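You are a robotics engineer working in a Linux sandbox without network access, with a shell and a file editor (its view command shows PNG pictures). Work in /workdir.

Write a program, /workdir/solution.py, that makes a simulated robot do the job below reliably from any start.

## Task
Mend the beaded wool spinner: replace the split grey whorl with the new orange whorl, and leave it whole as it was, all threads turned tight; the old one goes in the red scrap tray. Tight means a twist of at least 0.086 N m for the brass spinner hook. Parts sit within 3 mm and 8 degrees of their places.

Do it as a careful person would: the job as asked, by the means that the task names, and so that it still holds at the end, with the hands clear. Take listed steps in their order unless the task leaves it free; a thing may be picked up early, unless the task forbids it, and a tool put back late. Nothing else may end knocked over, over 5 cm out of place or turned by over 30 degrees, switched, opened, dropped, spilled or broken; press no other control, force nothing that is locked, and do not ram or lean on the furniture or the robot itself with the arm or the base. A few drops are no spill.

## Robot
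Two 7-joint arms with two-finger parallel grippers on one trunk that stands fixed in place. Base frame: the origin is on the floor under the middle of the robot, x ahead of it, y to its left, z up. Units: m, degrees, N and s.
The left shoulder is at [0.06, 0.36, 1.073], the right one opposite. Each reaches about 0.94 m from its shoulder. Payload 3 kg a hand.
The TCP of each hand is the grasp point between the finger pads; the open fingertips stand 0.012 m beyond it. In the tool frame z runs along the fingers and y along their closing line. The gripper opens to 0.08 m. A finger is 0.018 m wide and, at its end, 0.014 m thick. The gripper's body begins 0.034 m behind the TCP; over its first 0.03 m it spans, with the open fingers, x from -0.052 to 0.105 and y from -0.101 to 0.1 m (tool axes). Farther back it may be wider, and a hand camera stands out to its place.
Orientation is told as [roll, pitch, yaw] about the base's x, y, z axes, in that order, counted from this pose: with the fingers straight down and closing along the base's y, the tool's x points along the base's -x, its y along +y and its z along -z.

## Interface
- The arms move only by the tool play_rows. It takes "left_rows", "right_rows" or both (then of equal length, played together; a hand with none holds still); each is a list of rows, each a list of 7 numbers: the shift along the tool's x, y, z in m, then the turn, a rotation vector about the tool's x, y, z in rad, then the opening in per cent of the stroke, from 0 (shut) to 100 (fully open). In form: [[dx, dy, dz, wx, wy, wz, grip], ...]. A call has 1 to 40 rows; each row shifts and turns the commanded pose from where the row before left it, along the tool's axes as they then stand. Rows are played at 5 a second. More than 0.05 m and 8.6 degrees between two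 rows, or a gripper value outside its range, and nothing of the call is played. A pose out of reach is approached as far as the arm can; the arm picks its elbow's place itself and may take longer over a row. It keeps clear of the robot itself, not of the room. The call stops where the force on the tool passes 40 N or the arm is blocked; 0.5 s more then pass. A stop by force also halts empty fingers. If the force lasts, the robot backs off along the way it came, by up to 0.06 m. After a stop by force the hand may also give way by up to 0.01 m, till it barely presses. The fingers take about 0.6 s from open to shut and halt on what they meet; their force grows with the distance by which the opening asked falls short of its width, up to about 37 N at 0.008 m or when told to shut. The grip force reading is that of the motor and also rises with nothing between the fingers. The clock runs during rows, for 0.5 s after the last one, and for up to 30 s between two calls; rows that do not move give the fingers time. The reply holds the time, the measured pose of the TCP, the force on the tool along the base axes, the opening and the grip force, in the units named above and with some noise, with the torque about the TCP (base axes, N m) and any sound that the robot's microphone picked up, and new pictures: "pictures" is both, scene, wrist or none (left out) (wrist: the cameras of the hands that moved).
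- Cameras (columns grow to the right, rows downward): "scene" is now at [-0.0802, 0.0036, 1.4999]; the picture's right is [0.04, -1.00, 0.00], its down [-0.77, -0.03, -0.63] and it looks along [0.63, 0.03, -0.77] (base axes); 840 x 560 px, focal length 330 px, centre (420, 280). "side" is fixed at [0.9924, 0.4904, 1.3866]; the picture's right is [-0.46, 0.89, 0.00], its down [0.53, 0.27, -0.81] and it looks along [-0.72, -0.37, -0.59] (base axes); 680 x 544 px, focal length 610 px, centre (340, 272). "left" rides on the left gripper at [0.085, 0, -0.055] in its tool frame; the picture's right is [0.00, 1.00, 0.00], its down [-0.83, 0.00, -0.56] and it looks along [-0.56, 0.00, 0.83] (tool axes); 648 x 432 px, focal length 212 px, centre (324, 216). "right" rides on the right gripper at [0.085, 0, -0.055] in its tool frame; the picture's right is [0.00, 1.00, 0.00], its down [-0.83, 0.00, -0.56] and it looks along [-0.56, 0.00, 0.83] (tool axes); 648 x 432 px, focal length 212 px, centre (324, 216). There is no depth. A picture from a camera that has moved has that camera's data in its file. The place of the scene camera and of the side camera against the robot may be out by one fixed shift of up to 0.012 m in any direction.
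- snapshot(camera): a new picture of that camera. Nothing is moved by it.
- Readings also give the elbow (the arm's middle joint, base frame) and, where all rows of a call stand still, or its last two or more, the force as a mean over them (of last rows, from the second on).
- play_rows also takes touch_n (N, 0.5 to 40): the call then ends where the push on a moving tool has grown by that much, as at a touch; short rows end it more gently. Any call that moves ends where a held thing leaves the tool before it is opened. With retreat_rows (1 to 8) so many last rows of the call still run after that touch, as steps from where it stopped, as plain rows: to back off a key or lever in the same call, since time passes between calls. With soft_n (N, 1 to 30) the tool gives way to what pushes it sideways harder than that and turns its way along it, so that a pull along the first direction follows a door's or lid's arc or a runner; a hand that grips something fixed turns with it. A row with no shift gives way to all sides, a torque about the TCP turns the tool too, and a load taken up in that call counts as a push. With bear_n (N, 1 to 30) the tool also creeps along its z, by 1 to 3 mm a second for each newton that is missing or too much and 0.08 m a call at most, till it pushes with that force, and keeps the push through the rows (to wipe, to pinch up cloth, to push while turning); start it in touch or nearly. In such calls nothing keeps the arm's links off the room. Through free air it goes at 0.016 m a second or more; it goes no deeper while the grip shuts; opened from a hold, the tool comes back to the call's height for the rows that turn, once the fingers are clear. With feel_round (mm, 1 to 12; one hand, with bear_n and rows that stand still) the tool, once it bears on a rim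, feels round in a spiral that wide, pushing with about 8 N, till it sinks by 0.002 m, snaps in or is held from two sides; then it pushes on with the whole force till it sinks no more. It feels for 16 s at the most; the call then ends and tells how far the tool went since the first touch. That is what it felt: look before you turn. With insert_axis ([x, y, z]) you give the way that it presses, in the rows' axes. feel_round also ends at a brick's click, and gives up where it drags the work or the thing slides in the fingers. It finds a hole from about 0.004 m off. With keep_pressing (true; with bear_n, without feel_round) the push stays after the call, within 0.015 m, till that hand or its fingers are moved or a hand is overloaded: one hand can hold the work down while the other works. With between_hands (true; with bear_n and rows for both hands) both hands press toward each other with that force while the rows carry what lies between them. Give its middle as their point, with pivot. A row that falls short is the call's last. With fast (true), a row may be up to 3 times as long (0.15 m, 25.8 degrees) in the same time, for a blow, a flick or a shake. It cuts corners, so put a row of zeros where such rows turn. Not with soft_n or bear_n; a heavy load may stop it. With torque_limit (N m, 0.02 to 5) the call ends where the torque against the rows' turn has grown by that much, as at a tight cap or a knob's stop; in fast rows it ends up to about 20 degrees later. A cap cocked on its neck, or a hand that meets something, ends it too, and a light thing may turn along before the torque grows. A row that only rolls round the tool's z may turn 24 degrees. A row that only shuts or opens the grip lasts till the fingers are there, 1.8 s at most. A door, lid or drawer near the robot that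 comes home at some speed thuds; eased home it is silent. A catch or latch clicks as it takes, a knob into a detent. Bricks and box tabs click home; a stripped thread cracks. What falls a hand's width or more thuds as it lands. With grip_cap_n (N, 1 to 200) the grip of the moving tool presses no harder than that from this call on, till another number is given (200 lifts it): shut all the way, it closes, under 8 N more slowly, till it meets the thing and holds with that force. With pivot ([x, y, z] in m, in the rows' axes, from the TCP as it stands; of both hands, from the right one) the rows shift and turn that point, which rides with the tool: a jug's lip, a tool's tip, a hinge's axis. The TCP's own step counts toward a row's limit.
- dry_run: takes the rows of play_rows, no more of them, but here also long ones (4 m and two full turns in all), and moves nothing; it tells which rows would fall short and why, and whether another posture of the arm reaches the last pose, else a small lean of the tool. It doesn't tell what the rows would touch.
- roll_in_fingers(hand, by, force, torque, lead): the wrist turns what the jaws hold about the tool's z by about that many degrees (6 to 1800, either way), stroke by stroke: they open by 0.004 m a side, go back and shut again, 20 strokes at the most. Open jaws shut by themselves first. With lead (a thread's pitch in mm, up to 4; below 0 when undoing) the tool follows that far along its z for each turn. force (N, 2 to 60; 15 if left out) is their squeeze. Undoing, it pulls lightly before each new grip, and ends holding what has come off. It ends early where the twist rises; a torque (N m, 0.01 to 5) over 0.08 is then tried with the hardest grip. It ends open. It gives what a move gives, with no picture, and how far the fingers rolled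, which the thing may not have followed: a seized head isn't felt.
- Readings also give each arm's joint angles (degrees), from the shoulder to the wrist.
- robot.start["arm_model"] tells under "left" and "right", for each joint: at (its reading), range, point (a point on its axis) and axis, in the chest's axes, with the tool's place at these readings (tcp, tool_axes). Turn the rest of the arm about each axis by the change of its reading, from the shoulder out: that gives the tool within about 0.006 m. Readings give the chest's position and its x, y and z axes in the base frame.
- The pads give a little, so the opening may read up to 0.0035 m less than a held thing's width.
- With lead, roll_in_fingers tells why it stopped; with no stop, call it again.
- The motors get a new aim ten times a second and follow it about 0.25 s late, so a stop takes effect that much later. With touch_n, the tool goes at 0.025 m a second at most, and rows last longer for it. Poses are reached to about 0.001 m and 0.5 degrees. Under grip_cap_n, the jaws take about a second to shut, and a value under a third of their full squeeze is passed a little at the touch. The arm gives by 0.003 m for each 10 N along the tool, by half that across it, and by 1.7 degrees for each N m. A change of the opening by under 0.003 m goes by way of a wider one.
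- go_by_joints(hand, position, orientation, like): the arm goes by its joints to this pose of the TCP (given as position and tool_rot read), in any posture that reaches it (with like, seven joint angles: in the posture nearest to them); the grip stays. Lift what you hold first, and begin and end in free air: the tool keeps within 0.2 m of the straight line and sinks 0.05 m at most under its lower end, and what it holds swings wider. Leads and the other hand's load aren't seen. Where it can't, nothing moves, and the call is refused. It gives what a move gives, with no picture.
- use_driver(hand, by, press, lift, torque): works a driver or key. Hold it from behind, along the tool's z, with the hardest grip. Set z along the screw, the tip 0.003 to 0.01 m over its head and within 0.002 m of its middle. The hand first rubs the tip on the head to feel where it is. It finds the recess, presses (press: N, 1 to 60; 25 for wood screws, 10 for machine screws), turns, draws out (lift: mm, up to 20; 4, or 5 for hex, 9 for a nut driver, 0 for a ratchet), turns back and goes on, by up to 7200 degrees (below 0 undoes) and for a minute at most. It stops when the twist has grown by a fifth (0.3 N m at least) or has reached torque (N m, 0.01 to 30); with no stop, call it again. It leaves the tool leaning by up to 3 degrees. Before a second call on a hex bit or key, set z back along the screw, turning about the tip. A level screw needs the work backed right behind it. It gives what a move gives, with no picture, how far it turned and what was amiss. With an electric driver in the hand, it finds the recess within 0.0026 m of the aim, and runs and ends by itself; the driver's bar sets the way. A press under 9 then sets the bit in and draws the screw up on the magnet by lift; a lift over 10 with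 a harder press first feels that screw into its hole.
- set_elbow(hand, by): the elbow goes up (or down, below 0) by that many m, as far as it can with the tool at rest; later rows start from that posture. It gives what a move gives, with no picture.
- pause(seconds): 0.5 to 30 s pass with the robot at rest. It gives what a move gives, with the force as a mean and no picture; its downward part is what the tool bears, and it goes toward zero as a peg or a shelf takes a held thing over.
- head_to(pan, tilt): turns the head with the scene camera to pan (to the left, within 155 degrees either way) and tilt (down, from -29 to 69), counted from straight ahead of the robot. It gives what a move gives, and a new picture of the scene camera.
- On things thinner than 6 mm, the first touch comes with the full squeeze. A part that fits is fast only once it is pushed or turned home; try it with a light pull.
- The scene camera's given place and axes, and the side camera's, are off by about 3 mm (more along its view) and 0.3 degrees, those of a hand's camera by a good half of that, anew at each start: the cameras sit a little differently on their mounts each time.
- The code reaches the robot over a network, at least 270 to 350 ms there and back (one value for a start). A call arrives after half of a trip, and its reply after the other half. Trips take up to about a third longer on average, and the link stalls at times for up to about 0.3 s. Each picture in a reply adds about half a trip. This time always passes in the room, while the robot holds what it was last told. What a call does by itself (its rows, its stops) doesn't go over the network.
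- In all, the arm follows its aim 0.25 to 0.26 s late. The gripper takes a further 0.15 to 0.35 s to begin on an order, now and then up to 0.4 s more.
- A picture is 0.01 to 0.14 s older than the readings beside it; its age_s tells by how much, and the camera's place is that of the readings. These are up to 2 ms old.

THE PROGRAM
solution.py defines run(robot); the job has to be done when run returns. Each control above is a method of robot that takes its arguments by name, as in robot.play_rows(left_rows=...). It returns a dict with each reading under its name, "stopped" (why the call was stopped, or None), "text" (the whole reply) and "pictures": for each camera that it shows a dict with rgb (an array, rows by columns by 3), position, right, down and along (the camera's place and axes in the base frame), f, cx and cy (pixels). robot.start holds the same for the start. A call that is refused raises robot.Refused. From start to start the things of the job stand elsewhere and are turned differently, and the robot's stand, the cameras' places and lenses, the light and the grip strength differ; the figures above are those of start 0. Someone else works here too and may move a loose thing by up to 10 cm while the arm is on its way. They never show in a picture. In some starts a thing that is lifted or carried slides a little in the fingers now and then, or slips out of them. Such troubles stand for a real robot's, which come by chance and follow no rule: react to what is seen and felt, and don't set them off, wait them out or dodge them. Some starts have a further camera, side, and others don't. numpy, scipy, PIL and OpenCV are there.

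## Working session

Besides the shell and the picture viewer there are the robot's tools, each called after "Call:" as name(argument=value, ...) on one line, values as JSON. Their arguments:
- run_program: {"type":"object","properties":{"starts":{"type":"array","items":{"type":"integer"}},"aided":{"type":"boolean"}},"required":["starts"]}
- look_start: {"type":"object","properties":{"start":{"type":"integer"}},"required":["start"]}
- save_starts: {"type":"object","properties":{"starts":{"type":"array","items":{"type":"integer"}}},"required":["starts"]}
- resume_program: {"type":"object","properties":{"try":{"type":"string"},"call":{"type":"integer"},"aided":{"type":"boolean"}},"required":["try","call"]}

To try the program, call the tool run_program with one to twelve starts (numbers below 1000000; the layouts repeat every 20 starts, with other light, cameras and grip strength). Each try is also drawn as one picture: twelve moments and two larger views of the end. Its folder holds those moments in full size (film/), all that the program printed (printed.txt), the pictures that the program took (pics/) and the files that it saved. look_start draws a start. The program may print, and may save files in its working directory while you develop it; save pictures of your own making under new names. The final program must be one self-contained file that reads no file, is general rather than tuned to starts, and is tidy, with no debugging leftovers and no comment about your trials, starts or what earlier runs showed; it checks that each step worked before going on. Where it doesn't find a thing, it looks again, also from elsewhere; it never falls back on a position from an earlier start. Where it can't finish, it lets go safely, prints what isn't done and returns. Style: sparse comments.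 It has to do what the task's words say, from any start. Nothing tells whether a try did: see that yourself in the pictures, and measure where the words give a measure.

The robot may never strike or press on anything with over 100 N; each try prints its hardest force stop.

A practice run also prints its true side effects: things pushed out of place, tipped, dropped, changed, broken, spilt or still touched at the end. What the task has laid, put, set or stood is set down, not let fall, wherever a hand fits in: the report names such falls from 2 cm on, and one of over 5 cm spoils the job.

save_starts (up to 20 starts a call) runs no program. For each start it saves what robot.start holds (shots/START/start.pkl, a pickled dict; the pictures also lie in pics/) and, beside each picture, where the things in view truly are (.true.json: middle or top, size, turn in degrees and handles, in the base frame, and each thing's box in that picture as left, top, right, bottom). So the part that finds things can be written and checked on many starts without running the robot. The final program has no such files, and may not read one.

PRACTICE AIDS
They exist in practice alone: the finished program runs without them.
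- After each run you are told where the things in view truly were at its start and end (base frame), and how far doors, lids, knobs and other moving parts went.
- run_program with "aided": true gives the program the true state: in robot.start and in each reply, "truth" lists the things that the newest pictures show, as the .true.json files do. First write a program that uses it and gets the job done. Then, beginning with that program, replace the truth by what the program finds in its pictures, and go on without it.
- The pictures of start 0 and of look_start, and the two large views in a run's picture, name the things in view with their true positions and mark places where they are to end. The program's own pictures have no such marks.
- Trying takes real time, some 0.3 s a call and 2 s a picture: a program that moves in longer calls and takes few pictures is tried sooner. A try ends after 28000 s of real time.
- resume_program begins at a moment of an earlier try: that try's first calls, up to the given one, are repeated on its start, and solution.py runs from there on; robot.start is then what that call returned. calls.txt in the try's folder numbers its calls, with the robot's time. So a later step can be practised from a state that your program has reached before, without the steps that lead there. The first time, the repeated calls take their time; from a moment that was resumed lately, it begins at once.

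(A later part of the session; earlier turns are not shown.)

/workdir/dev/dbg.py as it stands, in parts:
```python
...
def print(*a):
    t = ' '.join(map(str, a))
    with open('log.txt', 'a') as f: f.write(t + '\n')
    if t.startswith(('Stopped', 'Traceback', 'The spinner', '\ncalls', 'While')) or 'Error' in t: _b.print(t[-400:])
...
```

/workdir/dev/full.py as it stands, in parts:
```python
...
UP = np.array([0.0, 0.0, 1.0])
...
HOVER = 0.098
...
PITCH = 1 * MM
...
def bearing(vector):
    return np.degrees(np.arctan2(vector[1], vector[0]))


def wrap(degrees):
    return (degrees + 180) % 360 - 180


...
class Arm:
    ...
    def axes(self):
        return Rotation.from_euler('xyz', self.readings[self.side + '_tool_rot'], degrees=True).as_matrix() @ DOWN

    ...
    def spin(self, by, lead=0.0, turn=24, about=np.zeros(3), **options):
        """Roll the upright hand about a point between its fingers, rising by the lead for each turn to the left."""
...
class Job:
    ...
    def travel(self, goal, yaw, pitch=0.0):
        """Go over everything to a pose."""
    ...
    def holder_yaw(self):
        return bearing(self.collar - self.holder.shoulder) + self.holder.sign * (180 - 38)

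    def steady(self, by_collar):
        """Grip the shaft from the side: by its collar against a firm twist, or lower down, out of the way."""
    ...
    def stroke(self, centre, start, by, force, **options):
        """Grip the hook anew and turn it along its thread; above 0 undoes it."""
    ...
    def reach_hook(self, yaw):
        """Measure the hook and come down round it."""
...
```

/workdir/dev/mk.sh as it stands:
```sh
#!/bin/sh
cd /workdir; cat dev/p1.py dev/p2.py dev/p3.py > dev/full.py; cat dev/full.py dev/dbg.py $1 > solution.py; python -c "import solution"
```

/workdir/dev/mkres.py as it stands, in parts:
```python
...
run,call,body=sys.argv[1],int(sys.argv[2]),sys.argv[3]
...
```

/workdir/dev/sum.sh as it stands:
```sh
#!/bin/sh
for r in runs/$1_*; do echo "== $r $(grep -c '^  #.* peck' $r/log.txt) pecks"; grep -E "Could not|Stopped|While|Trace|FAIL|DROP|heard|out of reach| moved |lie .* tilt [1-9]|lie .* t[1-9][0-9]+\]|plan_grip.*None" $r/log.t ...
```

Call:
run_program(starts=[102,132,138,139,120,121,123,124,125,126,127,128], aided=true)

```text
start 102: the program ran to its end; ended at 1041 s after 549 calls; force stops 0; side effects: none; picture: runs/032_start102/film.png
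truly, at the start (base frame, m): new orange whorl middle [0.455, -0.037, 0.755], turned -79.0 degrees; purple spinner bead middle [0.532, 0.041, 0.884], turned -135.0 degrees; pink spinner bead middle [0.532, 0.041, 0.898], turned -135.0 degrees; brass spinner hook middle [0.532, 0.041, 0.92], turned -135.0 degrees; split grey whorl middle [0.532, 0.041, 0.87], turned -135.0 degrees; red scrap tray inside top [0.625, 0.092, 0.752], turned -135.0 degrees; spinner shaft middle [0.532, 0.041, 0.83], turned -135.0 degrees; red scrap tray middle [0.625, 0.092, 0.759], turned -135.0 degrees; brown mending board middle [0.535, 0.045, 0.766], turned -135.0 degrees
truly, at the end (base frame, m): new orange whorl middle [0.529, 0.04, 0.87], turned -76.0 degrees; purple spinner bead middle [0.529, 0.04, 0.884], turned -16.0 degrees; pink spinner bead middle [0.528, 0.04, 0.898], turned 20.0 degrees; brass spinner hook middle [0.528, 0.04, 0.92], turned 86.0 degrees; split grey whorl middle [0.627, 0.091, 0.759], turned -137.0 degrees; red scrap tray inside top [0.625, 0.092, 0.752], turned -135.0 degrees; spinner shaft middle [0.53, 0.041, 0.83], turned -130.0 degrees; red scrap tray middle [0.625, 0.092, 0.759], turned -135.0 degrees; brown mending board middle [0.535, 0.045, 0.766], turned -135.0 degrees; yellow beaded t-shirt middle [0.813, 0.308, 0.762], its own corners (two of the hem, then the upper outer ends) [[0.741, 0.315, 0.756], [0.765, 0.336, 0.741], [0.795, 0.285, 0.741], [0.848, 0.419, 0.741]], the middle of its top edge [0.848, 0.295, 0.744], 23% lying open
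The spinner is mended.

calls 549 pics 106 sim 1040.2 real 1780

start 132: the program ran to its end; ended at 996 s after 545 calls; force stops 0; side effects: none; picture: runs/032_start132/film.png
truly, at the start (base frame, m): new orange whorl middle [0.525, -0.099, 0.755], turned 40.0 degrees; purple spinner bead middle [0.638, -0.065, 0.884], turned -135.0 degrees; pink spinner bead middle [0.638, -0.065, 0.898], turned -135.0 degrees; brass spinner hook middle [0.638, -0.065, 0.92], turned -135.0 degrees; split grey whorl middle [0.638, -0.065, 0.87], turned -135.0 degrees; red scrap tray inside top [0.611, -0.146, 0.752], turned -139.0 degrees; spinner shaft middle [0.638, -0.065, 0.83], turned -135.0 degrees; yellow beaded t-shirt middle [0.919, 0.202, 0.762], its own corners (two of the hem, then the upper outer ends) [[0.847, 0.209, 0.756], [0.871, 0.23, 0.741], [0.901, 0.179, 0.741], [0.954, 0.313, 0.741]], the middle of its top edge [0.955, 0.189, 0.744], 23% lying open; brown mending board middle [0.641, -0.062, 0.766], turned -135.0 degrees
truly, at the end (base frame, m): new orange whorl middle [0.637, -0.066, 0.87], turned 44.0 degrees; purple spinner bead middle [0.637, -0.067, 0.884], turned 144.0 degrees; pink spinner bead middle [0.637, -0.067, 0.898], turned -57.0 degrees; brass spinner hook middle [0.637, -0.067, 0.92], turned 64.0 degrees; split grey whorl middle [0.611, -0.145, 0.759], turned -99.0 degrees; red scrap tray inside top [0.61, -0.147, 0.752], turned -139.0 degrees; spinner shaft middle [0.637, -0.067, 0.83], turned -139.0 degrees; brown mending board middle [0.64, -0.063, 0.766], turned -135.0 degrees; red scrap tray middle [0.61, -0.147, 0.759], turned -139.0 degrees; yellow beaded t-shirt middle [0.919, 0.202, 0.762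], its own corners (two of the hem, then the upper outer ends) [[0.847, 0.209, 0.756], [0.871, 0.23, 0.741], [0.901, 0.179, 0.741], [0.954, 0.313, 0.741]], the middle of its top edge [0.955, 0.189, 0.744], 23% lying open
The spinner is mended.

calls 545 pics 106 sim 995.7 real 1735

start 138: the program ran to its end; ended at 1084 s after 622 calls; force stops 0; side effects: none; picture: runs/032_start138/film.png
truly, at the start (base frame, m): new orange whorl middle [0.688, -0.031, 0.755], turned 82.0 degrees; purple spinner bead middle [0.747, -0.045, 0.884], turned -90.0 degrees; pink spinner bead middle [0.747, -0.045, 0.898], turned -90.0 degrees; brass spinner hook middle [0.747, -0.045, 0.92], turned -90.0 degrees; split grey whorl middle [0.747, -0.045, 0.87], turned -90.0 degrees; red scrap tray inside top [0.777, 0.057, 0.752], turned -90.0 degrees; spinner shaft middle [0.747, -0.045, 0.83], turned -90.0 degrees; brown mending board middle [0.747, -0.04, 0.766], turned -90.0 degrees
truly, at the end (base frame, m): new orange whorl middle [0.746, -0.048, 0.87], turned 74.0 degrees; purple spinner bead middle [0.746, -0.048, 0.884], turned 175.0 degrees; pink spinner bead middle [0.746, -0.048, 0.898], turned 3.0 degrees; brass spinner hook middle [0.746, -0.048, 0.92], turned 141.0 degrees; split grey whorl middle [0.777, 0.056, 0.759], turned -11.0 degrees; red scrap tray inside top [0.777, 0.056, 0.752], turned -90.0 degrees; spinner shaft middle [0.746, -0.047, 0.83], turned -96.0 degrees; brown mending board middle [0.747, -0.041, 0.766], turned -90.0 degrees; red scrap tray middle [0.777, 0.056, 0.759], turned -90.0 degrees
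The spinner is mended.

calls 622 pics 108 sim 1083.7 real 1894

start 139: the program ran to its end; ended at 999 s after 555 calls; force stops 0; side effects: none; picture: runs/032_start139/film.png
truly, at the start (base frame, m): new orange whorl middle [0.645, -0.164, 0.747], turned -82.0 degrees; purple spinner bead middle [0.638, 0.006, 0.884], turned -135.0 degrees; pink spinner bead middle [0.638, 0.006, 0.898], turned -135.0 degrees; brass spinner hook middle [0.638, 0.006, 0.92], turned -135.0 degrees; split grey whorl middle [0.638, 0.006, 0.87], turned -135.0 degrees; red scrap tray inside top [0.674, 0.094, 0.752], turned 125.0 degrees; spinner shaft middle [0.638, 0.006, 0.83], turned -135.0 degrees; red scrap tray middle [0.674, 0.094, 0.759], turned 125.0 degrees; brown mending board middle [0.641, 0.009, 0.766], turned -135.0 degrees
truly, at the end (base frame, m): new orange whorl middle [0.638, 0.003, 0.87], turned -94.0 degrees; purple spinner bead middle [0.637, 0.003, 0.884], turned -170.0 degrees; pink spinner bead middle [0.637, 0.003, 0.898], turned 27.0 degrees; brass spinner hook middle [0.637, 0.004, 0.92], turned -75.0 degrees; split grey whorl middle [0.675, 0.093, 0.759], turned 108.0 degrees; red scrap tray inside top [0.674, 0.092, 0.752], turned 125.0 degrees; spinner shaft middle [0.638, 0.004, 0.83], turned -138.0 degrees; brown mending board middle [0.641, 0.008, 0.766], turned -135.0 degrees; red scrap tray middle [0.674, 0.092, 0.759], turned 125.0 degrees; yellow beaded t-shirt middle [0.919, 0.273, 0.762], its own corners (two of the hem, then the upper outer ends) [[0.847, 0.28, 0.756], [0.871, 0.301, 0.741], [0.901, 0.25, 0.741], [0.954, 0.384, 0.741]], the middle of its top edge [0.955, 0.259, 0.744], 23% lying open
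The spinner is mended.

calls 555 pics 106 sim 998.2 real 1711

start 120: the program ran to its end; ended at 998 s after 525 calls; force stops 0; side effects: none; picture: runs/032_start120/film.png
truly, at the start (base frame, m): new orange whorl middle [0.488, 0.153, 0.755], turned 140.0 degrees; purple spinner bead middle [0.532, 0.112, 0.884], turned -135.0 degrees; pink spinner bead middle [0.532, 0.112, 0.898], turned -135.0 degrees; brass spinner hook middle [0.532, 0.112, 0.92], turned -135.0 degrees; split grey whorl middle [0.532, 0.112, 0.87], turned -135.0 degrees; red scrap tray inside top [0.625, 0.163, 0.752], turned -135.0 degrees; spinner shaft middle [0.532, 0.112, 0.83], turned -135.0 degrees; red scrap tray middle [0.625, 0.163, 0.759], turned -135.0 degrees; brown mending board middle [0.535, 0.115, 0.766], turned -135.0 degrees; yellow beaded t-shirt middle [0.813, 0.379, 0.762], its own corners (two of the hem, then the upper outer ends) [[0.741, 0.386, 0.756], [0.765, 0.407, 0.741], [0.795, 0.356, 0.741], [0.848, 0.49, 0.741]], the middle of its top edge [0.848, 0.366, 0.744], 23% lying open
truly, at the end (base frame, m): new orange whorl middle [0.529, 0.112, 0.87], turned 141.0 degrees; purple spinner bead middle [0.529, 0.111, 0.884], turned -45.0 degrees; pink spinner bead middle [0.529, 0.112, 0.898], turned 89.0 degrees; brass spinner hook middle [0.529, 0.111, 0.92], turned 122.0 degrees; split grey whorl middle [0.625, 0.164, 0.759], turned -146.0 degrees; red scrap tray inside top [0.624, 0.163, 0.752], turned -135.0 degrees; spinner shaft middle [0.529, 0.111, 0.83], turned -148.0 degrees; red scrap tray middle [0.624, 0.163, 0.759], turned -135.0 degrees; brown mending board middle [0.533, 0.114, 0.766], turned -135.0 degrees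; yellow beaded t-shirt middle [0.813, 0.379, 0.762], its own corners (two of the hem, then the upper outer ends) [[0.741, 0.386, 0.756], [0.765, 0.407, 0.741], [0.795, 0.356, 0.741], [0.848, 0.49, 0.741]], the middle of its top edge [0.848, 0.366, 0.744], 23% lying open
The spinner is mended.

calls 525 pics 106 sim 997.8 real 1725

start 121: the program ran to its end; ended at 1056 s after 567 calls; force stops 0; side effects: none; picture: runs/032_start121/film.png
truly, at the start (base frame, m): new orange whorl middle [0.591, -0.062, 0.756], turned -66.0 degrees; purple spinner bead middle [0.567, 0.006, 0.884], turned -135.0 degrees; pink spinner bead middle [0.567, 0.006, 0.898], turned -135.0 degrees; brass spinner hook middle [0.567, 0.006, 0.92], turned -135.0 degrees; split grey whorl middle [0.567, 0.006, 0.87], turned -135.0 degrees; red scrap tray inside top [0.66, 0.057, 0.752], turned -135.0 degrees; spinner shaft middle [0.567, 0.006, 0.83], turned -135.0 degrees; red scrap tray middle [0.66, 0.057, 0.759], turned -135.0 degrees; brown mending board middle [0.571, 0.009, 0.766], turned -135.0 degrees
truly, at the end (base frame, m): new orange whorl middle [0.568, 0.007, 0.87], turned -63.0 degrees; purple spinner bead middle [0.568, 0.007, 0.884], turned 140.0 degrees; pink spinner bead middle [0.568, 0.007, 0.898], turned -41.0 degrees; brass spinner hook middle [0.568, 0.007, 0.92], turned 133.0 degrees; split grey whorl middle [0.662, 0.059, 0.759], turned -136.0 degrees; red scrap tray inside top [0.661, 0.058, 0.752], turned -135.0 degrees; spinner shaft middle [0.568, 0.007, 0.83], turned -131.0 degrees; red scrap tray middle [0.661, 0.058, 0.759], turned -135.0 degrees; brown mending board middle [0.571, 0.01, 0.766], turned -135.0 degrees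; yellow beaded t-shirt middle [0.848, 0.273, 0.762], its own corners (two of the hem, then the upper outer ends) [[0.776, 0.28, 0.756], [0.801, 0.301, 0.741], [0.83, 0.25, 0.741], [0.883, 0.384, 0.741]], the middle of its top edge [0.884, 0.259, 0.744], 23% lying open
The spinner is mended.

calls 567 pics 106 sim 1055.5 real 1715

start 123: the program ran to its end; ended at 1034 s after 543 calls; force stops 0; side effects: none; picture: runs/032_start123/film.png
truly, at the start (base frame, m): new orange whorl middle [0.507, -0.026, 0.755], turned 162.0 degrees; purple spinner bead middle [0.567, 0.006, 0.884], turned -135.0 degrees; pink spinner bead middle [0.567, 0.006, 0.898], turned -135.0 degrees; brass spinner hook middle [0.567, 0.006, 0.92], turned -135.0 degrees; split grey whorl middle [0.567, 0.006, 0.87], turned -135.0 degrees; red scrap tray inside top [0.66, 0.057, 0.752], turned -135.0 degrees; spinner shaft middle [0.567, 0.006, 0.83], turned -135.0 degrees; brown mending board middle [0.571, 0.009, 0.766], turned -135.0 degrees; red scrap tray middle [0.66, 0.057, 0.759], turned -135.0 degrees
truly, at the end (base frame, m): new orange whorl middle [0.566, 0.004, 0.87], turned 162.0 degrees; purple spinner bead middle [0.567, 0.004, 0.884], turned 76.0 degrees; pink spinner bead middle [0.567, 0.004, 0.898], turned -25.0 degrees; brass spinner hook middle [0.566, 0.004, 0.92], turned 82.0 degrees; split grey whorl middle [0.661, 0.058, 0.759], turned -134.0 degrees; red scrap tray inside top [0.66, 0.055, 0.752], turned -135.0 degrees; spinner shaft middle [0.566, 0.004, 0.83], turned -135.0 degrees; red scrap tray middle [0.66, 0.055, 0.759], turned -135.0 degrees; brown mending board middle [0.57, 0.007, 0.766], turned -135.0 degrees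; yellow beaded t-shirt middle [0.848, 0.273, 0.762], its own corners (two of the hem, then the upper outer ends) [[0.776, 0.28, 0.756], [0.801, 0.301, 0.741], [0.83, 0.25, 0.741], [0.883, 0.384, 0.741]], the middle of its top edge [0.884, 0.259, 0.744], 23% lying open
The spinner is mended.

calls 543 pics 106 sim 1033.7 real 1843

start 124: the program ran to its end; ended at 967 s after 512 calls; force stops 0; side effects: none; picture: runs/032_start124/film.png
truly, at the start (base frame, m): new orange whorl middle [0.557, -0.097, 0.756], turned -91.0 degrees; purple spinner bead middle [0.567, 0.006, 0.884], turned -135.0 degrees; pink spinner bead middle [0.567, 0.006, 0.898], turned -135.0 degrees; brass spinner hook middle [0.567, 0.006, 0.92], turned -135.0 degrees; split grey whorl middle [0.567, 0.006, 0.87], turned -135.0 degrees; red scrap tray inside top [0.66, 0.057, 0.752], turned -135.0 degrees; spinner shaft middle [0.567, 0.006, 0.83], turned -135.0 degrees; red scrap tray middle [0.66, 0.057, 0.759], turned -135.0 degrees; yellow beaded t-shirt middle [0.848, 0.273, 0.762], its own corners (two of the hem, then the upper outer ends) [[0.776, 0.28, 0.756], [0.801, 0.301, 0.741], [0.83, 0.25, 0.741], [0.883, 0.384, 0.741]], the middle of its top edge [0.884, 0.26, 0.744], 23% lying open
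truly, at the end (base frame, m): new orange whorl middle [0.568, 0.006, 0.87], turned -81.0 degrees; purple spinner bead middle [0.568, 0.006, 0.884], turned 110.0 degrees; pink spinner bead middle [0.567, 0.006, 0.898], turned -43.0 degrees; brass spinner hook middle [0.567, 0.006, 0.92], turned 125.0 degrees; split grey whorl middle [0.66, 0.062, 0.759], turned -145.0 degrees; red scrap tray inside top [0.661, 0.057, 0.752], turned -135.0 degrees; spinner shaft middle [0.567, 0.006, 0.83], turned -135.0 degrees; red scrap tray middle [0.661, 0.057, 0.759], turned -135.0 degrees; brown mending board middle [0.571, 0.01, 0.766], turned -135.0 degrees; yellow beaded t-shirt middle [0.848, 0.273, 0.762], its own corners (two of the hem, then the upper outer ends) [[0.776, 0.28, 0.756], [0.801, 0.301, 0.741], [0.83, 0.25, 0.741], [0.883, 0.384, 0.741]], the middle of its top edge [0.884, 0.26, 0.744], 23% lying open
The spinner is mended.

calls 512 pics 106 sim 966.8 real 1701

start 125: the program ran to its end; ended at 1049 s after 571 calls; force stops 0; side effects: none; picture: runs/032_start125/film.png
truly, at the start (base frame, m): new orange whorl middle [0.588, 0.118, 0.756], turned 13.0 degrees; purple spinner bead middle [0.602, 0.041, 0.884], turned -135.0 degrees; pink spinner bead middle [0.602, 0.041, 0.898], turned -135.0 degrees; brass spinner hook middle [0.602, 0.041, 0.92], turned -135.0 degrees; split grey whorl middle [0.602, 0.041, 0.87], turned -135.0 degrees; red scrap tray inside top [0.696, 0.092, 0.752], turned -135.0 degrees; spinner shaft middle [0.602, 0.041, 0.83], turned -135.0 degrees
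truly, at the end (base frame, m): new orange whorl middle [0.601, 0.04, 0.87], turned 1.0 degrees; purple spinner bead middle [0.601, 0.04, 0.884], turned 126.0 degrees; pink spinner bead middle [0.601, 0.04, 0.898], turned -123.0 degrees; brass spinner hook middle [0.6, 0.04, 0.92], turned 130.0 degrees; split grey whorl middle [0.696, 0.091, 0.759], turned -139.0 degrees; red scrap tray inside top [0.694, 0.091, 0.752], turned -135.0 degrees; spinner shaft middle [0.601, 0.041, 0.83], turned -139.0 degrees; red scrap tray middle [0.694, 0.091, 0.759], turned -135.0 degrees; brown mending board middle [0.604, 0.044, 0.766], turned -135.0 degrees; yellow beaded t-shirt middle [0.883, 0.308, 0.762], its own corners (two of the hem, then the upper outer ends) [[0.811, 0.315, 0.756], [0.836, 0.336, 0.741], [0.865, 0.285, 0.741], [0.918, 0.419, 0.741]], the middle of its top edge [0.919, 0.295, 0.744], 23% lying open
The spinner is mended.

calls 571 pics 116 sim 1048.4 real 1711

start 126: the program ran to its end; ended at 1026 s after 546 calls; force stops 0; side effects: none; picture: runs/032_start126/film.png
truly, at the start (base frame, m): new orange whorl middle [0.484, 0.012, 0.755], turned -71.0 degrees; purple spinner bead middle [0.567, 0.006, 0.884], turned -135.0 degrees; pink spinner bead middle [0.567, 0.006, 0.898], turned -135.0 degrees; brass spinner hook middle [0.567, 0.006, 0.92], turned -135.0 degrees; split grey whorl middle [0.567, 0.006, 0.87], turned -135.0 degrees; red scrap tray inside top [0.637, 0.061, 0.754], turned 94.0 degrees; spinner shaft middle [0.567, 0.006, 0.83], turned -135.0 degrees; brown mending board middle [0.571, 0.009, 0.766], turned -135.0 degrees
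truly, at the end (base frame, m): new orange whorl middle [0.564, 0.005, 0.87], turned -73.0 degrees; purple spinner bead middle [0.565, 0.005, 0.884], turned -142.0 degrees; pink spinner bead middle [0.564, 0.005, 0.898], turned -116.0 degrees; brass spinner hook middle [0.564, 0.005, 0.92], turned 90.0 degrees; split grey whorl middle [0.636, 0.061, 0.761], turned -84.0 degrees; red scrap tray inside top [0.635, 0.06, 0.754], turned 94.0 degrees; spinner shaft middle [0.565, 0.005, 0.83], turned -136.0 degrees; red scrap tray middle [0.635, 0.06, 0.761], turned 94.0 degrees; brown mending board middle [0.569, 0.008, 0.766], turned -135.0 degrees; yellow beaded t-shirt middle [0.848, 0.273, 0.762], its own corners (two of the hem, then the upper outer ends) [[0.776, 0.28, 0.756], [0.801, 0.301, 0.741], [0.83, 0.25, 0.741], [0.883, 0.384, 0.741]], the middle of its top edge [0.884, 0.259, 0.744], 23% lying open
The spinner is mended.

calls 546 pics 109 sim 1025.6 real 1841

start 127: the program ran to its end; ended at 1051 s after 539 calls; force stops 0; side effects: none; picture: runs/032_start127/film.png
truly, at the start (base frame, m): new orange whorl middle [0.602, -0.012, 0.755], turned 56.0 degrees; purple spinner bead middle [0.673, -0.03, 0.884], turned -135.0 degrees; pink spinner bead middle [0.673, -0.03, 0.898], turned -135.0 degrees; brass spinner hook middle [0.673, -0.03, 0.92], turned -135.0 degrees; split grey whorl middle [0.673, -0.03, 0.87], turned -135.0 degrees; red scrap tray inside top [0.767, 0.021, 0.752], turned -135.0 degrees; spinner shaft middle [0.673, -0.03, 0.83], turned -135.0 degrees; brown mending board middle [0.677, -0.026, 0.766], turned -135.0 degrees; red scrap tray middle [0.767, 0.021, 0.759], turned -135.0 degrees
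truly, at the end (base frame, m): new orange whorl middle [0.673, -0.031, 0.87], turned 45.0 degrees; purple spinner bead middle [0.672, -0.031, 0.884], turned -52.0 degrees; pink spinner bead middle [0.672, -0.031, 0.898], turned 27.0 degrees; brass spinner hook middle [0.672, -0.031, 0.92], turned 96.0 degrees; split grey whorl middle [0.768, 0.022, 0.759], turned -143.0 degrees; red scrap tray inside top [0.766, 0.021, 0.752], turned -135.0 degrees; spinner shaft middle [0.673, -0.031, 0.83], turned -142.0 degrees; red scrap tray middle [0.766, 0.021, 0.759], turned -135.0 degrees; brown mending board middle [0.677, -0.027, 0.766], turned -135.0 degrees; yellow beaded t-shirt middle [0.954, 0.237, 0.762], its own corners (two of the hem, then the upper outer ends) [[0.882, 0.245, 0.756], [0.907, 0.265, 0.741], [0.936, 0.215, 0.741], [0.989, 0.348, 0.741]], the middle of its top edge [0.99, 0.224, 0.744], 23% lying open
The spinner is mended.

calls 539 pics 104 sim 1050.2 real 1778

start 128: the program ran to its end; ended at 1074 s after 578 calls; force stops 0; side effects: none; picture: runs/032_start128/film.png
truly, at the start (base frame, m): new orange whorl middle [0.548, -0.005, 0.755], turned 150.0 degrees; purple spinner bead middle [0.602, -0.03, 0.884], turned -135.0 degrees; pink spinner bead middle [0.602, -0.03, 0.898], turned -135.0 degrees; brass spinner hook middle [0.602, -0.03, 0.92], turned -135.0 degrees; split grey whorl middle [0.602, -0.03, 0.87], turned -135.0 degrees; red scrap tray inside top [0.668, 0.034, 0.752], turned -41.0 degrees; spinner shaft middle [0.602, -0.03, 0.83], turned -135.0 degrees; yellow beaded t-shirt middle [0.883, 0.237, 0.762], its own corners (two of the hem, then the upper outer ends) [[0.811, 0.245,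 0.756], [0.836, 0.265, 0.741], [0.865, 0.215, 0.741], [0.918, 0.348, 0.741]], the middle of its top edge [0.919, 0.224, 0.744], 23% lying open; red scrap tray middle [0.668, 0.034, 0.759], turned -41.0 degrees
truly, at the end (base frame, m): new orange whorl middle [0.602, -0.028, 0.87], turned 144.0 degrees; purple spinner bead middle [0.603, -0.028, 0.884], turned 45.0 degrees; pink spinner bead middle [0.602, -0.028, 0.898], turned 48.0 degrees; brass spinner hook middle [0.603, -0.029, 0.92], turned 80.0 degrees; split grey whorl middle [0.67, 0.034, 0.759], turned -134.0 degrees; red scrap tray inside top [0.668, 0.035, 0.752], turned -41.0 degrees; spinner shaft middle [0.603, -0.029, 0.83], turned -135.0 degrees; red scrap tray middle [0.668, 0.035, 0.759], turned -41.0 degrees; brown mending board middle [0.606, -0.026, 0.766], turned -135.0 degrees; yellow beaded t-shirt middle [0.883, 0.237, 0.762], its own corners (two of the hem, then the upper outer ends) [[0.811, 0.245, 0.756], [0.836, 0.265, 0.741], [0.865, 0.215, 0.741], [0.918, 0.348, 0.741]], the middle of its top edge [0.919, 0.224, 0.744], 23% lying open
The spinner is mended.

calls 578 pics 109 sim 1073.3 real 1781
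```

```bash
cd /workdir; sh dev/sum.sh 032; grep -h "!!" runs/032_*/log.txt | grep -v moved | cut -c1-170 | head -60
```

```text
== runs/032_start102 7 pecks
== runs/032_start120 4 pecks
== runs/032_start121 7 pecks
== runs/032_start123 4 pecks
== runs/032_start124 4 pecks
Could not lay the grey whorl in the tray: it is no longer in the fingers. Trying again.
== runs/032_start125 4 pecks
  !! #351 pink moved [ 0.563 -0.056  0.755] -> [0.552 0.02  0.755] tilt 0
Could not put on the pink bead: it is no longer where it was seen. Trying again.
== runs/032_start126 4 pecks
== runs/032_start127 4 pecks
== runs/032_start128 11 pecks
== runs/032_start132 6 pecks
== runs/032_start138 13 pecks
== runs/032_start139 4 pecks
  !! #131 in hand hook off [-1.6  0.6  0.3] tilt 1 pitch -0 w 0.0171
  !! #186 in hand purple off [1.9 0.2 0.5] tilt 1 pitch 0 w 0.0176
  !! #218 in hand grey off [ 2.7 -0.4 -1.3] tilt 2 pitch -0 w 0.0525
  !! #299 in hand purple off [-0.7 -0.7  0.6] tilt 10 pitch 0 w 0.0172
  !! #303 in hand purple off [ 3.6  0.2 -1.6] tilt 0 pitch 10 w 0.0172
  !! #132 in hand hook off [1.4 0.2 0. ] tilt 1 pitch 0 w 0.0166
  !! #160 in hand pink off [-0.8 -0.3 -0.2] tilt 5 pitch -0 w 0.0175
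  !! #222 in hand grey off [-2.  -0.4  2. ] tilt 3 pitch -1 w 0.0523
  !! #226 in hand grey off [-0.9  0.1  1.2] tilt 3 pitch -1 w 0.0523
  !! #266 in hand orange off [-0.8  0.3  0.5] tilt 12 pitch 0 w 0.0522
  !! #270 in hand orange off [ 0.9 -0.3  2.4] tilt 1 pitch -12 w 0.0522
  !! #128 in hand hook off [-0.6 -0.   1.7] tilt 1 pitch 0 w 0.0169
  !! #273 in hand orange off [-0.7 -0.2  0.1] tilt 6 pitch 0 w 0.0524
  !! #322 in hand purple off [ 0.7  0.1 -0.8] tilt 5 pitch 0 w 0.0171
  !! #324 in hand purple off [ 0.8 -0.1 -0.5] tilt 5 pitch 0 w 0.0171
  !! #382 in hand pink off [-1.9  0.   0.2] tilt 0 pitch 0 w 0.0171
  !! #260 in hand orange off [-0.3 -0.6  0.5] tilt 6 pitch 0 w 0.0527
  !! #351 in hand pink off [ 0.2 -0.4 -0.3] tilt 6 pitch 0 w 0.0173
  !! #196 in hand purple off [ 1.6  0.1 -0.7] tilt 1 pitch 0 w 0.0175
  !! #227 in hand grey off [5.2 0.3 1.7] tilt 2 pitch 2 w 0.0521
  !! #233 t433.9 play_rows ['stopped in row 5 (left hand): the held thing left the tool; the commanded pose is now the measured one']
  !! #268 in hand orange off [ 0.5  0.4 -0.8] tilt 3 pitch 0 w 0.0527
  !! #394 in hand hook off [-1.4 -0.4  0.3] tilt 0 pitch 0 w 0.0169
  !! #187 in hand purple off [-1.3  0.6  1.6] tilt 1 pitch 0 w 0.0169
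  !! #223 in hand grey off [ 1.8 -0.5  0.7] tilt 1 pitch 0 w 0.0527
  !! #317 in hand purple off [-1.  -0.4  0.3] tilt 6 pitch 0 w 0.0175
  !! #384 in hand pink off [-0.2 -0.3  0.9] tilt 18 pitch 0 w 0.017
  !! #441 in hand hook off [-0.9  1.   1.5] tilt 0 pitch 0 w 0.017
  !! #162 in hand pink off [-1.4 -0.1  2.5] tilt 16 pitch 0 w 0.0166
  !! #274 in hand orange off [-0.1 -0.1 -0.1] tilt 12 pitch 0 w 0.0525
  !! #318 in hand purple off [ 1.3 -0.1 -2.2] tilt 0 pitch 0 w 0.0169
  !! #361 in hand pink off [-0.8 -0.4  0.1] tilt 6 pitch 0 w 0.0173
  !! #134 in hand hook off [-1.6 -0.1  1.7] tilt 1 pitch 0 w 0.0171
  !! #164 in hand pink off [ 1.5 -0.1  0.2] tilt 0 pitch -0 w 0.0177
  !! #269 in hand orange off [ 0.  -0.2  0.3] tilt 6 pitch 0 w 0.0525
  !! #322 in hand purple off [-1.3  0.7  0.6] tilt 6 pitch 0 w 0.0172
  !! #186 in hand purple off [-0.5  0.   3.1] tilt 19 pitch 0 w 0.0173
  !! #188 in hand purple off [-0.  -0.3  2.8] tilt 19 pitch 0 w 0.0173
  !! #191 in hand purple off [ 0.3 -0.3  3.8] tilt 19 pitch 0 w 0.0173
  !! #268 in hand orange off [-0.5  0.1 -0.6] tilt 12 pitch 0 w 0.0532
  !! #311 in hand purple off [1.  0.  1.1] tilt 15 pitch 0 w 0.017
  !! #315 in hand purple off [ 2.6  0.6 -1.8] tilt 12 pitch 10 w 0.017
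  !! #451 in hand hook off [-0.5 -0.1  2.4] tilt 0 pitch 0 w 0.0171
  !! #157 in hand pink off [ 1.5 -0.5 -0.1] tilt 0 pitch 0 w 0.0175
  !! #218 in hand grey off [ 2.2  0.3 -0. ] tilt 1 pitch 0 w 0.0531
  !! #298 in hand purple off [ 1.8  0.5 -0.6] tilt 7 pitch 0 w 0.0175
  !! #300 in hand purple off [ 0.9  0.1 -1.1] tilt 7 pitch 0 w 0.0175
  !! #349 in hand pink off [ 3.7 -0.1  0.6] tilt 1 pitch 0 w 0.0178
  !! #351 in hand pink off [ 0.2 -0.2  2.7] tilt 22 pitch -0 w 0.0172
  !! #408 in hand hook off [-0.4 -0.4  2. ] tilt 0 pitch 0 w 0.0169
  !! #157 in hand pink off [-0.5  0.3  2.1] tilt 12 pitch -0 w 0.0172
  !! #219 in hand grey off [ 1.1 -0.1 -0. ] tilt 12 pitch -12 w 0.0523
  !! #224 in hand grey off [ 0.2 -0.7  1.1] tilt 12 pitch -12 w 0.0523
  !! #264 in hand orange off [-0.4 -0.2 -0.2] tilt 12 pitch 0 w 0.0529
  !! #415 in hand pink off [ 1.  -0.3  2.8] tilt 17 pitch 0 w 0.0168
  !! #417 in hand pink off [-0.9 -0.2 -0. ] tilt 17 pitch -0 w 0.0168
  !! #134 in hand hook off [ 3.1 -0.1 -0.2] tilt 1 pitch 0 w 0.017
  !! #320 in hand purple off [ 0.5  0.6 -0.2] tilt 6 pitch 0 w 0.0176
  !! #412 in hand hook off [-1.6  0.3  1.3] tilt 1 pitch 0 w 0.0168
  !! #414 in hand hook off [-1.1 -0.2  1.5] tilt 1 pitch 0 w 0.0168
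```

```bash
cd /workdir; grep -E "stroke|tighten|straighten|steady" runs/032_start120/log.txt | cut -c1-230 | tail -40; cat dev/mkres.py; ls runs/032_start120 | head -30; grep -n "torque" runs/032_start120/calls.txt | tail -8 | cut -c1-300
```

```text
  #38 steady() -> None p [0.5319 0.1123 0.8516] w 0.0186 F [-0.3, -0.5, -1.2]
  #53 stroke([0.5319 0.1125 0.9118],-141.9256,90) -> None yaw -51.9 p [0.5317 0.1122 0.9191] w 0.0172 F [-0.8, -1.1, 2.8] M [-0.11, 0.05, 0.03]
  #60 steady() -> None p [0.5322 0.1128 0.8296] w 0.0071 F [-0.6, -0.5, -0.7]
  #73 stroke([0.5321 0.1123 0.9117],-219.6767,288) -> None yaw 68.3 p [0.5327 0.1131 0.9206] w 0.0173 F [-1.4, -0.7, 0.3] M [0.05, -0.02, -0.01]
  #80 stroke([0.5321 0.1123 0.9125],-219.6767,288) -> None yaw 68.3 p [0.5319 0.113  0.9205] w 0.0173 F [-0.4, -0.4, -0.6] M [0.04, 0.01, -0.01]
  #84 stroke([0.5321 0.1123 0.9133],-219.6767,288) -> None yaw 68.3 p [0.532  0.1127 0.9219] w 0.0169 F [-0.4, -0.9, -0.6] M [0.0, 0.02, 0.0]
  #89 stroke([0.5321 0.1123 0.9141],-219.6767,288) -> None yaw 68.3 p [0.5322 0.1132 0.9223] w 0.0173 F [0.0, -0.1, 0.7] M [0.03, 0.01, 0.01]
  #102 stroke([0.5322 0.1134 0.9148],-219.6767,288) -> None yaw 68.3 p [0.5335 0.1124 0.9238] w 0.0167 F [-2.7, 0.9, -0.7] M [0.11, 0.05, -0.03]
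  #107 stroke([0.5322 0.1134 0.9156],-219.6767,288) -> None yaw 68.3 p [0.5321 0.1134 0.9238] w 0.0169 F [0.7, -1.3, 0.3] M [0.0, 0.03, 0.01]
  #112 stroke([0.5322 0.1134 0.9164],-219.6767,288) -> None yaw 68.3 p [0.5315 0.1136 0.9245] w 0.017 F [0.7, 0.4, -2.6] M [0.05, 0.01, 0.02]
  #121 stroke([0.5322 0.1134 0.9172],-219.6767,288) -> None yaw 68.3 p [0.5326 0.1132 0.9256] w 0.0169 F [-1.1, -1.6, -0.4] M [-0.07, 0.01, 0.0]
  #396 steady() -> None p [0.5303 0.1131 0.83  ] w 0.0078 F [-0.2, -0.2, -0.6]
  #418 stroke([0.5302 0.1118 0.9183],74.2608,-288) -> None yaw -213.7 p [0.5301 0.112  0.9242] w 0.0171 F [-1.0, 0.8, 3.6] M [-0.01, 0.05, 0.0]
  #422 stroke([0.5302 0.1118 0.9175],74.2608,-288) -> None yaw -213.7 p [0.53  0.112 0.923] w 0.0168 F [0.6, -0.5, 0.1] M [-0.04, 0.05, 0.0]
  #428 stroke([0.5302 0.1118 0.9167],74.2608,-288) -> None yaw -213.7 p [0.53   0.1119 0.9227] w 0.017 F [-0.8, 0.4, 0.2] M [-0.01, 0.05, -0.02]
  #440 stroke([0.5303 0.1127 0.9141],74.2608,-288) -> None yaw -213.7 p [0.5299 0.1126 0.9199] w 0.0174 F [-1.5, -0.2, 4.5] M [-0.05, 0.08, -0.04]
  #453 stroke([0.5304 0.1126 0.9135],74.2608,-288) -> None yaw -213.7 p [0.5294 0.1131 0.9199] w 0.0172 F [0.4, -1.1, 3.2] M [-0.1, 0.02, -0.04]
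#466 t865.6 > tighten()
  #472 steady() -> None p [0.5296 0.1129 0.8517] w 0.0186 F [-0.3, -0.7, 0.3]
  #485 stroke([0.53   0.1119 0.9126],-51.8336,-90) -> None yaw -141.8 p [0.5301 0.1123 0.92  ] w 0.0174 F [0.3, -1.7, -0.7] M [-0.07, -0.03, -0.05]
  #490 stroke([0.53   0.1119 0.9126],-51.8336,-90) -> None yaw -141.8 p [0.5305 0.1114 0.9194] w 0.0173 F [0.3, -0.4, 0.8] M [-0.02, 0.02, 0.02]
  #495 stroke([0.53   0.1119 0.9126],-51.8336,-90) -> None yaw -141.8 p [0.5297 0.1115 0.9198] w 0.017 F [2.2, 0.2, 2.5] M [0.07, -0.01, 0.0]
  #501 stroke([0.53   0.1119 0.9126],-51.8336,-90) -> None yaw -141.8 p [0.5304 0.1116 0.9201] w 0.0171 F [0.9, -0.4, -1.5] M [0.04, 0.01, -0.01]
  #505 stroke([0.53   0.1119 0.9126],-51.8336,-90) -> stopped in row 37  yaw -136.5 p [0.5307 0.1114 0.9199] w 0.0172 F [-0.4, -0.6, -0.5] M [0.01, -0.02, -0.05]
  #509 stroke([0.53   0.1119 0.9126],-51.8336,-90) -> stopped in row 3 ( yaw -53.5 p [0.5301 0.1114 0.9197] w 0.0174 F [-0.6, 0.7, -0.5] M [0.0, 0.02, -0.09]
#515 t979.7 > straighten()
import sys
run,call,body=sys.argv[1],int(sys.argv[2]),sys.argv[3]
blob=open(f'runs/{run}/state{call:04d}.pkl','rb').read()
open('/tmp/extra.py','w').write(open(body).read()+f'\nRESUME=({call},{blob!r},exp)\n')
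import os; os.system('sh dev/mk.sh /tmp/extra.py')
calls.txt
film
film.png
log.txt
pics
printed.txt
q0004.pkl
q0006.pkl
q0008.pkl
q0010.pkl
q0012.pkl
q0014.pkl
q0016.pkl
q0019.pkl
q0021.pkl
q0023.pkl
q0025.pkl
q0027.pkl
q0041.pkl
q0043.pkl
q0064.pkl
q0066.pkl
q0093.pkl
q0095.pkl
q0124.pkl
q0132.pkl
q0140.pkl
q0142.pkl
q0144.pkl
q0146.pkl
```

```bash
cd /workdir; for r in runs/032_*; do echo "$r $(grep -E 'stroke.*,-90\)' $r/log.txt | sed -E 's/.*stroke\(\[.*\],([-0-9.]+),-90\) -> (None|stopped in row [0-9]+).* yaw ([-0-9.]+) .* M \[.*, ([-0-9.]+)\]/\1 \3 \2 M\4/' | awk '{printf "%.0f(%s,%s) ", $1-$2, ($3=="None"?"-":$6), $NF}')"; done; ls runs/032_start120/state*; ls runs/032_start138/state*; grep -n "straighten" runs/032_*/log.txt; cat dev/e15.py
```

```text
runs/032_start102 90(-,M0.0) 90(-,M0.0) 90(-,M-0.02) 90(-,M0.0) 90(-,M0.06) 4(3,M-0.06) 2(3,M-0.03) 
runs/032_start120 90(-,M-0.05) 90(-,M0.02) 90(-,M0.0) 90(-,M-0.01) 85(37,M-0.05) 2(3,M-0.09) 
runs/032_start121 90(-,M0.02) 69(30,M-0.02) 2(3,M-0.1) 
runs/032_start123 90(-,M-0.04) 90(-,M-0.02) 90(-,M0.03) 90(-,M-0.01) 90(-,M0.13) 5(3,M-0.04) 4(3,M-0.03) 
runs/032_start124 90(-,M0.03) 73(32,M-0.08) 4(3,M-0.05) 
runs/032_start125 90(-,M0.0) 71(31,M-0.07) 2(3,M-0.07) 
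runs/032_start126 90(-,M-0.03) 90(-,M0.0) 90(-,M0.03) 90(-,M-0.01) 90(-,M0.07) 3(3,M-0.08) 2(3,M-0.06) 
runs/032_start127 90(-,M-0.03) 90(-,M-0.01) 90(-,M-0.02) 90(-,M-0.01) 90(-,M0.09) 3(3,M-0.01) 2(2,M-0.05) 
runs/032_start128 90(-,M-0.01) 90(-,M0.0) 90(-,M-0.02) 90(-,M-0.02) 90(38,M-0.01) 2(3,M-0.06) 
runs/032_start132 90(-,M-0.01) 90(-,M0.0) 90(-,M-0.01) 90(-,M-0.02) 90(-,M0.02) 15(7,M-0.02) 2(3,M-0.07) 
runs/032_start138 90(-,M0.0) 90(-,M-0.01) 90(-,M-0.01) 90(-,M-0.01) 90(38,M-0.06) 2(3,M-0.09) 
runs/032_start139 90(-,M0.01) 90(-,M0.0) 90(-,M0.01) 90(-,M-0.03) 90(-,M0.1) 6(3,M-0.09) 1(2,M-0.03) 
runs/032_start120/state0023.pkl
runs/032_start120/state0027.pkl
runs/032_start120/state0144.pkl
runs/032_start120/state0172.pkl
runs/032_start120/state0203.pkl
runs/032_start120/state0239.pkl
runs/032_start120/state0260.pkl
runs/032_start120/state0288.pkl
runs/032_start120/state0307.pkl
runs/032_start120/state0326.pkl
runs/032_start120/state0345.pkl
runs/032_start120/state0363.pkl
runs/032_start120/state0386.pkl
runs/032_start120/state0466.pkl
runs/032_start120/state0519.pkl
runs/032_start138/state0023.pkl
runs/032_start138/state0027.pkl
runs/032_start138/state0142.pkl
runs/032_start138/state0169.pkl
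runs/032_start138/state0199.pkl
runs/032_start138/state0236.pkl
runs/032_start138/state0258.pkl
runs/032_start138/state0284.pkl
runs/032_start138/state0303.pkl
runs/032_start138/state0325.pkl
runs/032_start138/state0345.pkl
runs/032_start138/state0435.pkl
runs/032_start138/state0458.pkl
runs/032_start138/state0532.pkl
runs/032_start138/state0615.pkl
runs/032_start102/log.txt:126:#510 t982.9 > straighten()
runs/032_start120/log.txt:119:#515 t979.7 > straighten()
runs/032_start121/log.txt:122:#538 t1009.6 > straighten()
runs/032_start123/log.txt:115:#516 t991.3 > straighten()
runs/032_start124/log.txt:119:#485 t924.4 > straighten()
runs/032_start125/log.txt:125:#545 t1007.5 > straighten()
runs/032_start126/log.txt:120:#518 t982.8 > straighten()
runs/032_start127/log.txt:117:#529 t1031.0 > straighten()
runs/032_start128/log.txt:135:#554 t1033.9 > straighten()
runs/032_start132/log.txt:125:#515 t951.4 > straighten()
runs/032_start138/log.txt:141:#578 t1025.4 > straighten()
runs/032_start139/log.txt:117:#528 t956.8 > straighten()
def run(robot):
    W=World(robot); A=W.L; B=W.R
    T=W.truth(); c=np.array(T['pink spinner bead']['centre'])
    B.go([0.35,-0.33,1.15])
    az=np.degrees(np.arctan2(c[1]-0.36,c[0]-0.06))
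    u=np.array([np.cos(np.radians(az)),np.sin(np.radians(az)),0])
    k=0
    def shot(p,R):
        nonlocal k
        r=A.go(p,R); 
        if xt(r): print(k,xt(r))
        W.snap('left','v%d'%k); k+=1
    shot(c+[0,0,0.16]-0.04*u,ori(az))
    shot(c+[0,0,0.08],ori(az+70))
    shot(c+[0,0,0.035],ori(az+70))
    shot(c+[0,0,0.035],ori(az-20))
    shot(c+[0,0,0.035],ori(az-110))
    shot(c+[0,0,0.035],ori(az-190))
    shot(c+[0,0,0.16]-0.04*u,ori(az-190))
    A.go(c+[0,0,0.10],ori(az))
    shot(c+[0,0,0.05],ori(az,-20))
    shot(c+[0,0,0.04]-0.01*u,ori(az,25))
    A.go(c+[0,0,0.15],ori(az))
    for n in ('new orange whorl','red scrap tray inside'):
        t=T.get(n)
        if t:
            p=np.array(t.get('centre',t.get('top'))); p[2]=0.762
            rows=A.rows(p,None,step=1)
            r=robot.dry_run(left_rows=[[float(x) for x in q] for q in rows]); print(n,np.hypot(p[0]-0.06,p[1]-0.36).round(3),r['text'][:300],[q for q in r if not q.startswith(('left_','right_'))])
```

```bash
cd /workdir; cat > /tmp/undo.py <<'EOF'
def exp(j):
    arm, middle = j.worker, j.holder_yaw()
    j.travel(j.collar + HOVER * UP, middle)
    j.steady(by_collar=True)
    centre = j.reach_hook(middle - 20)
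    j.stroke(centre, middle - 20, 0, 200)
    y0 = bearing(arm.axes[:, 1])
    out = []
    for k in range(26):
        ms = []
        for _ in range(6):
            r = arm.call('play_rows', left_rows=[[0,0,0,0,0,0,0.]]*1) if False else arm.call('pause', seconds=0.5)
            ms.append([r['left_moment'][2], r['right_moment'][2]])
        ms = np.array(ms)
        out.append(f"cmd {arm.yaw - middle + 20:.1f} meas {wrap(bearing(arm.axes[:, 1]) - y0):.1f} Mz {ms[:,0].mean():.3f}+-{ms[:,0].std()/2.3:.3f} holder {ms[:,1].mean():.3f}")
        arm.spin(0.6 if k < 16 else 2, PITCH)
    _b.print('\n'.join(out))
EOF
python dev/mkres.py 032_start120 519 /tmp/undo.py; tail -3 runs/032_start120/calls.txt | cut -c1-200; sed -n 519,521p runs/032_start120/calls.txt | cut -c1-200
```

```text
523 994.1 s snapshot
524 997.8 s play_rows
525 998.1 s snapshot
519 986.6 s snapshot
520 989.9 s play_rows
521 990.2 s snapshot
```

Call:
resume_program(try="032_start120", call=519, aided=true)

```text
start 120: the program ran to its end; ended at 1259 s after 205 calls; force stops 0; side effects: sp shaft is still touched; sp hook is still touched; picture: runs/033_start120/film.png
truly, at the start (base frame, m): new orange whorl middle [0.488, 0.153, 0.755], turned 140.0 degrees; purple spinner bead middle [0.532, 0.112, 0.884], turned -135.0 degrees; pink spinner bead middle [0.532, 0.112, 0.898], turned -135.0 degrees; brass spinner hook middle [0.532, 0.112, 0.92], turned -135.0 degrees; split grey whorl middle [0.532, 0.112, 0.87], turned -135.0 degrees; red scrap tray inside top [0.625, 0.163, 0.752], turned -135.0 degrees; spinner shaft middle [0.532, 0.112, 0.83], turned -135.0 degrees; red scrap tray middle [0.625, 0.163, 0.759], turned -135.0 degrees; brown mending board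 middle [0.535, 0.115, 0.766], turned -135.0 degrees; yellow beaded t-shirt middle [0.813, 0.379, 0.762], its own corners (two of the hem, then the upper outer ends) [[0.741, 0.386, 0.756], [0.765, 0.407, 0.741], [0.795, 0.356, 0.741], [0.848, 0.49, 0.741]], the middle of its top edge [0.848, 0.366, 0.744], 23% lying open
truly, at the end (base frame, m): new orange whorl middle [0.529, 0.108, 0.871], turned 144.0 degrees; purple spinner bead middle [0.529, 0.107, 0.885], turned -40.0 degrees; pink spinner bead middle [0.529, 0.107, 0.899], turned 96.0 degrees; brass spinner hook middle [0.53, 0.106, 0.921], turned 152.0 degrees; split grey whorl middle [0.625, 0.164, 0.759], turned -146.0 degrees; red scrap tray inside top [0.623, 0.163, 0.752], turned -135.0 degrees; spinner shaft middle [0.529, 0.109, 0.831], turned -147.0 degrees; brown mending board middle [0.533, 0.114, 0.766], turned -135.0 degrees; red scrap tray middle [0.623, 0.163, 0.759], turned -135.0 degrees; yellow beaded t-shirt middle [0.813, 0.379, 0.762], its own corners (two of the hem, then the upper outer ends) [[0.741, 0.386, 0.756], [0.765, 0.407, 0.741], [0.795, 0.356, 0.741], [0.848, 0.49, 0.741]], the middle of its top edge [0.848, 0.366, 0.744], 23% lying open
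cmd 0.0 meas -0.0 Mz 0.013+-0.006 holder -0.010
cmd 0.6 meas 0.4 Mz -0.028+-0.008 holder 0.028
cmd 1.2 meas 0.9 Mz -0.022+-0.010 holder 0.017
cmd 1.8 meas 1.4 Mz -0.010+-0.009 holder -0.002
cmd 2.4 meas 2.1 Mz -0.020+-0.004 holder 0.020
cmd 3.0 meas 2.6 Mz -0.017+-0.005 holder 0.015
cmd 3.6 meas 3.1 Mz -0.013+-0.008 holder 0.022
cmd 4.2 meas 3.8 Mz -0.020+-0.009 holder 0.030
cmd 4.8 meas 4.7 Mz -0.020+-0.012 holder 0.013
cmd 5.4 meas 5.1 Mz -0.015+-0.008 holder 0.012
cmd 6.0 meas 5.6 Mz -0.007+-0.011 holder 0.008
cmd 6.6 meas 6.4 Mz -0.015+-0.010 holder -0.003
cmd 7.2 meas 6.9 Mz -0.005+-0.012 holder 0.013
cmd 7.8 meas 7.3 Mz -0.015+-0.011 holder 0.008
cmd 8.4 meas 8.1 Mz -0.017+-0.005 holder 0.017
cmd 9.0 meas 8.8 Mz -0.010+-0.007 holder 0.008
cmd 9.6 meas 9.3 Mz -0.013+-0.008 holder 0.027
cmd 11.6 meas 11.3 Mz -0.003+-0.008 holder -0.017
cmd 13.6 meas 13.3 Mz -0.012+-0.010 holder 0.013
cmd 15.6 meas 15.2 Mz -0.010+-0.011 holder 0.022
cmd 17.6 meas 17.5 Mz -0.005+-0.010 holder 0.005
cmd 19.6 meas 19.5 Mz -0.012+-0.008 holder 0.007
cmd 21.6 meas 21.6 Mz -0.010+-0.011 holder 0.013
cmd 23.6 meas 23.3 Mz -0.017+-0.007 holder 0.013
cmd 25.6 meas 25.1 Mz -0.003+-0.006 holder 0.005
cmd 27.6 meas 27.2 Mz -0.012+-0.007 holder 0.010

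calls 724 pics 2 sim 1258.8 real 1796
```

```bash
cd /workdir; cat > /tmp/undo.py <<'EOF'
def exp(j):
    arm, middle = j.worker, j.holder_yaw()
    out = []
    def rel():
        r = arm.call('snapshot', camera='left'); T = {t['name']: t for t in r['truth']}
        return wrap(T['brass spinner hook']['yaw'] - T['spinner shaft']['yaw'])
    j.travel(j.collar + HOVER * UP, middle)
    j.steady(by_collar=True)
    centre = j.reach_hook(middle)
    out.append(f'start rel {rel()}')
    j.stroke(centre, middle, 0, 200)
    y0 = bearing(arm.axes[:, 1])
    def turn(by, limit, rate):
        s = arm.spin(by, PITCH, turn=rate, **({'torque_limit': limit} if limit else {}))
        out.append(f"by {by} limit {limit} rate {rate}: {(s or '')[:18]} meas {wrap(bearing(arm.axes[:, 1]) - y0):.1f} Mz {arm.readings['left_moment'][2]} rel {rel()}")
        return s
    turn(9.9, 0.086, 0.25)
    turn(20, None, 2)
    for limit in (0.05, 0.07, 0.086, 0.11, 0.135, 0.135, 0.18, 0.25):
        for _ in range(3):
            if turn(-19.9, limit, 0.5): break
        arm.call('pause', seconds=2)
    turn(9.9, 0.086, 0.25)
    _b.print('\n'.join(out))
EOF
python dev/mkres.py 032_start120 519 /tmp/undo.py
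```

```text
(no output)
```

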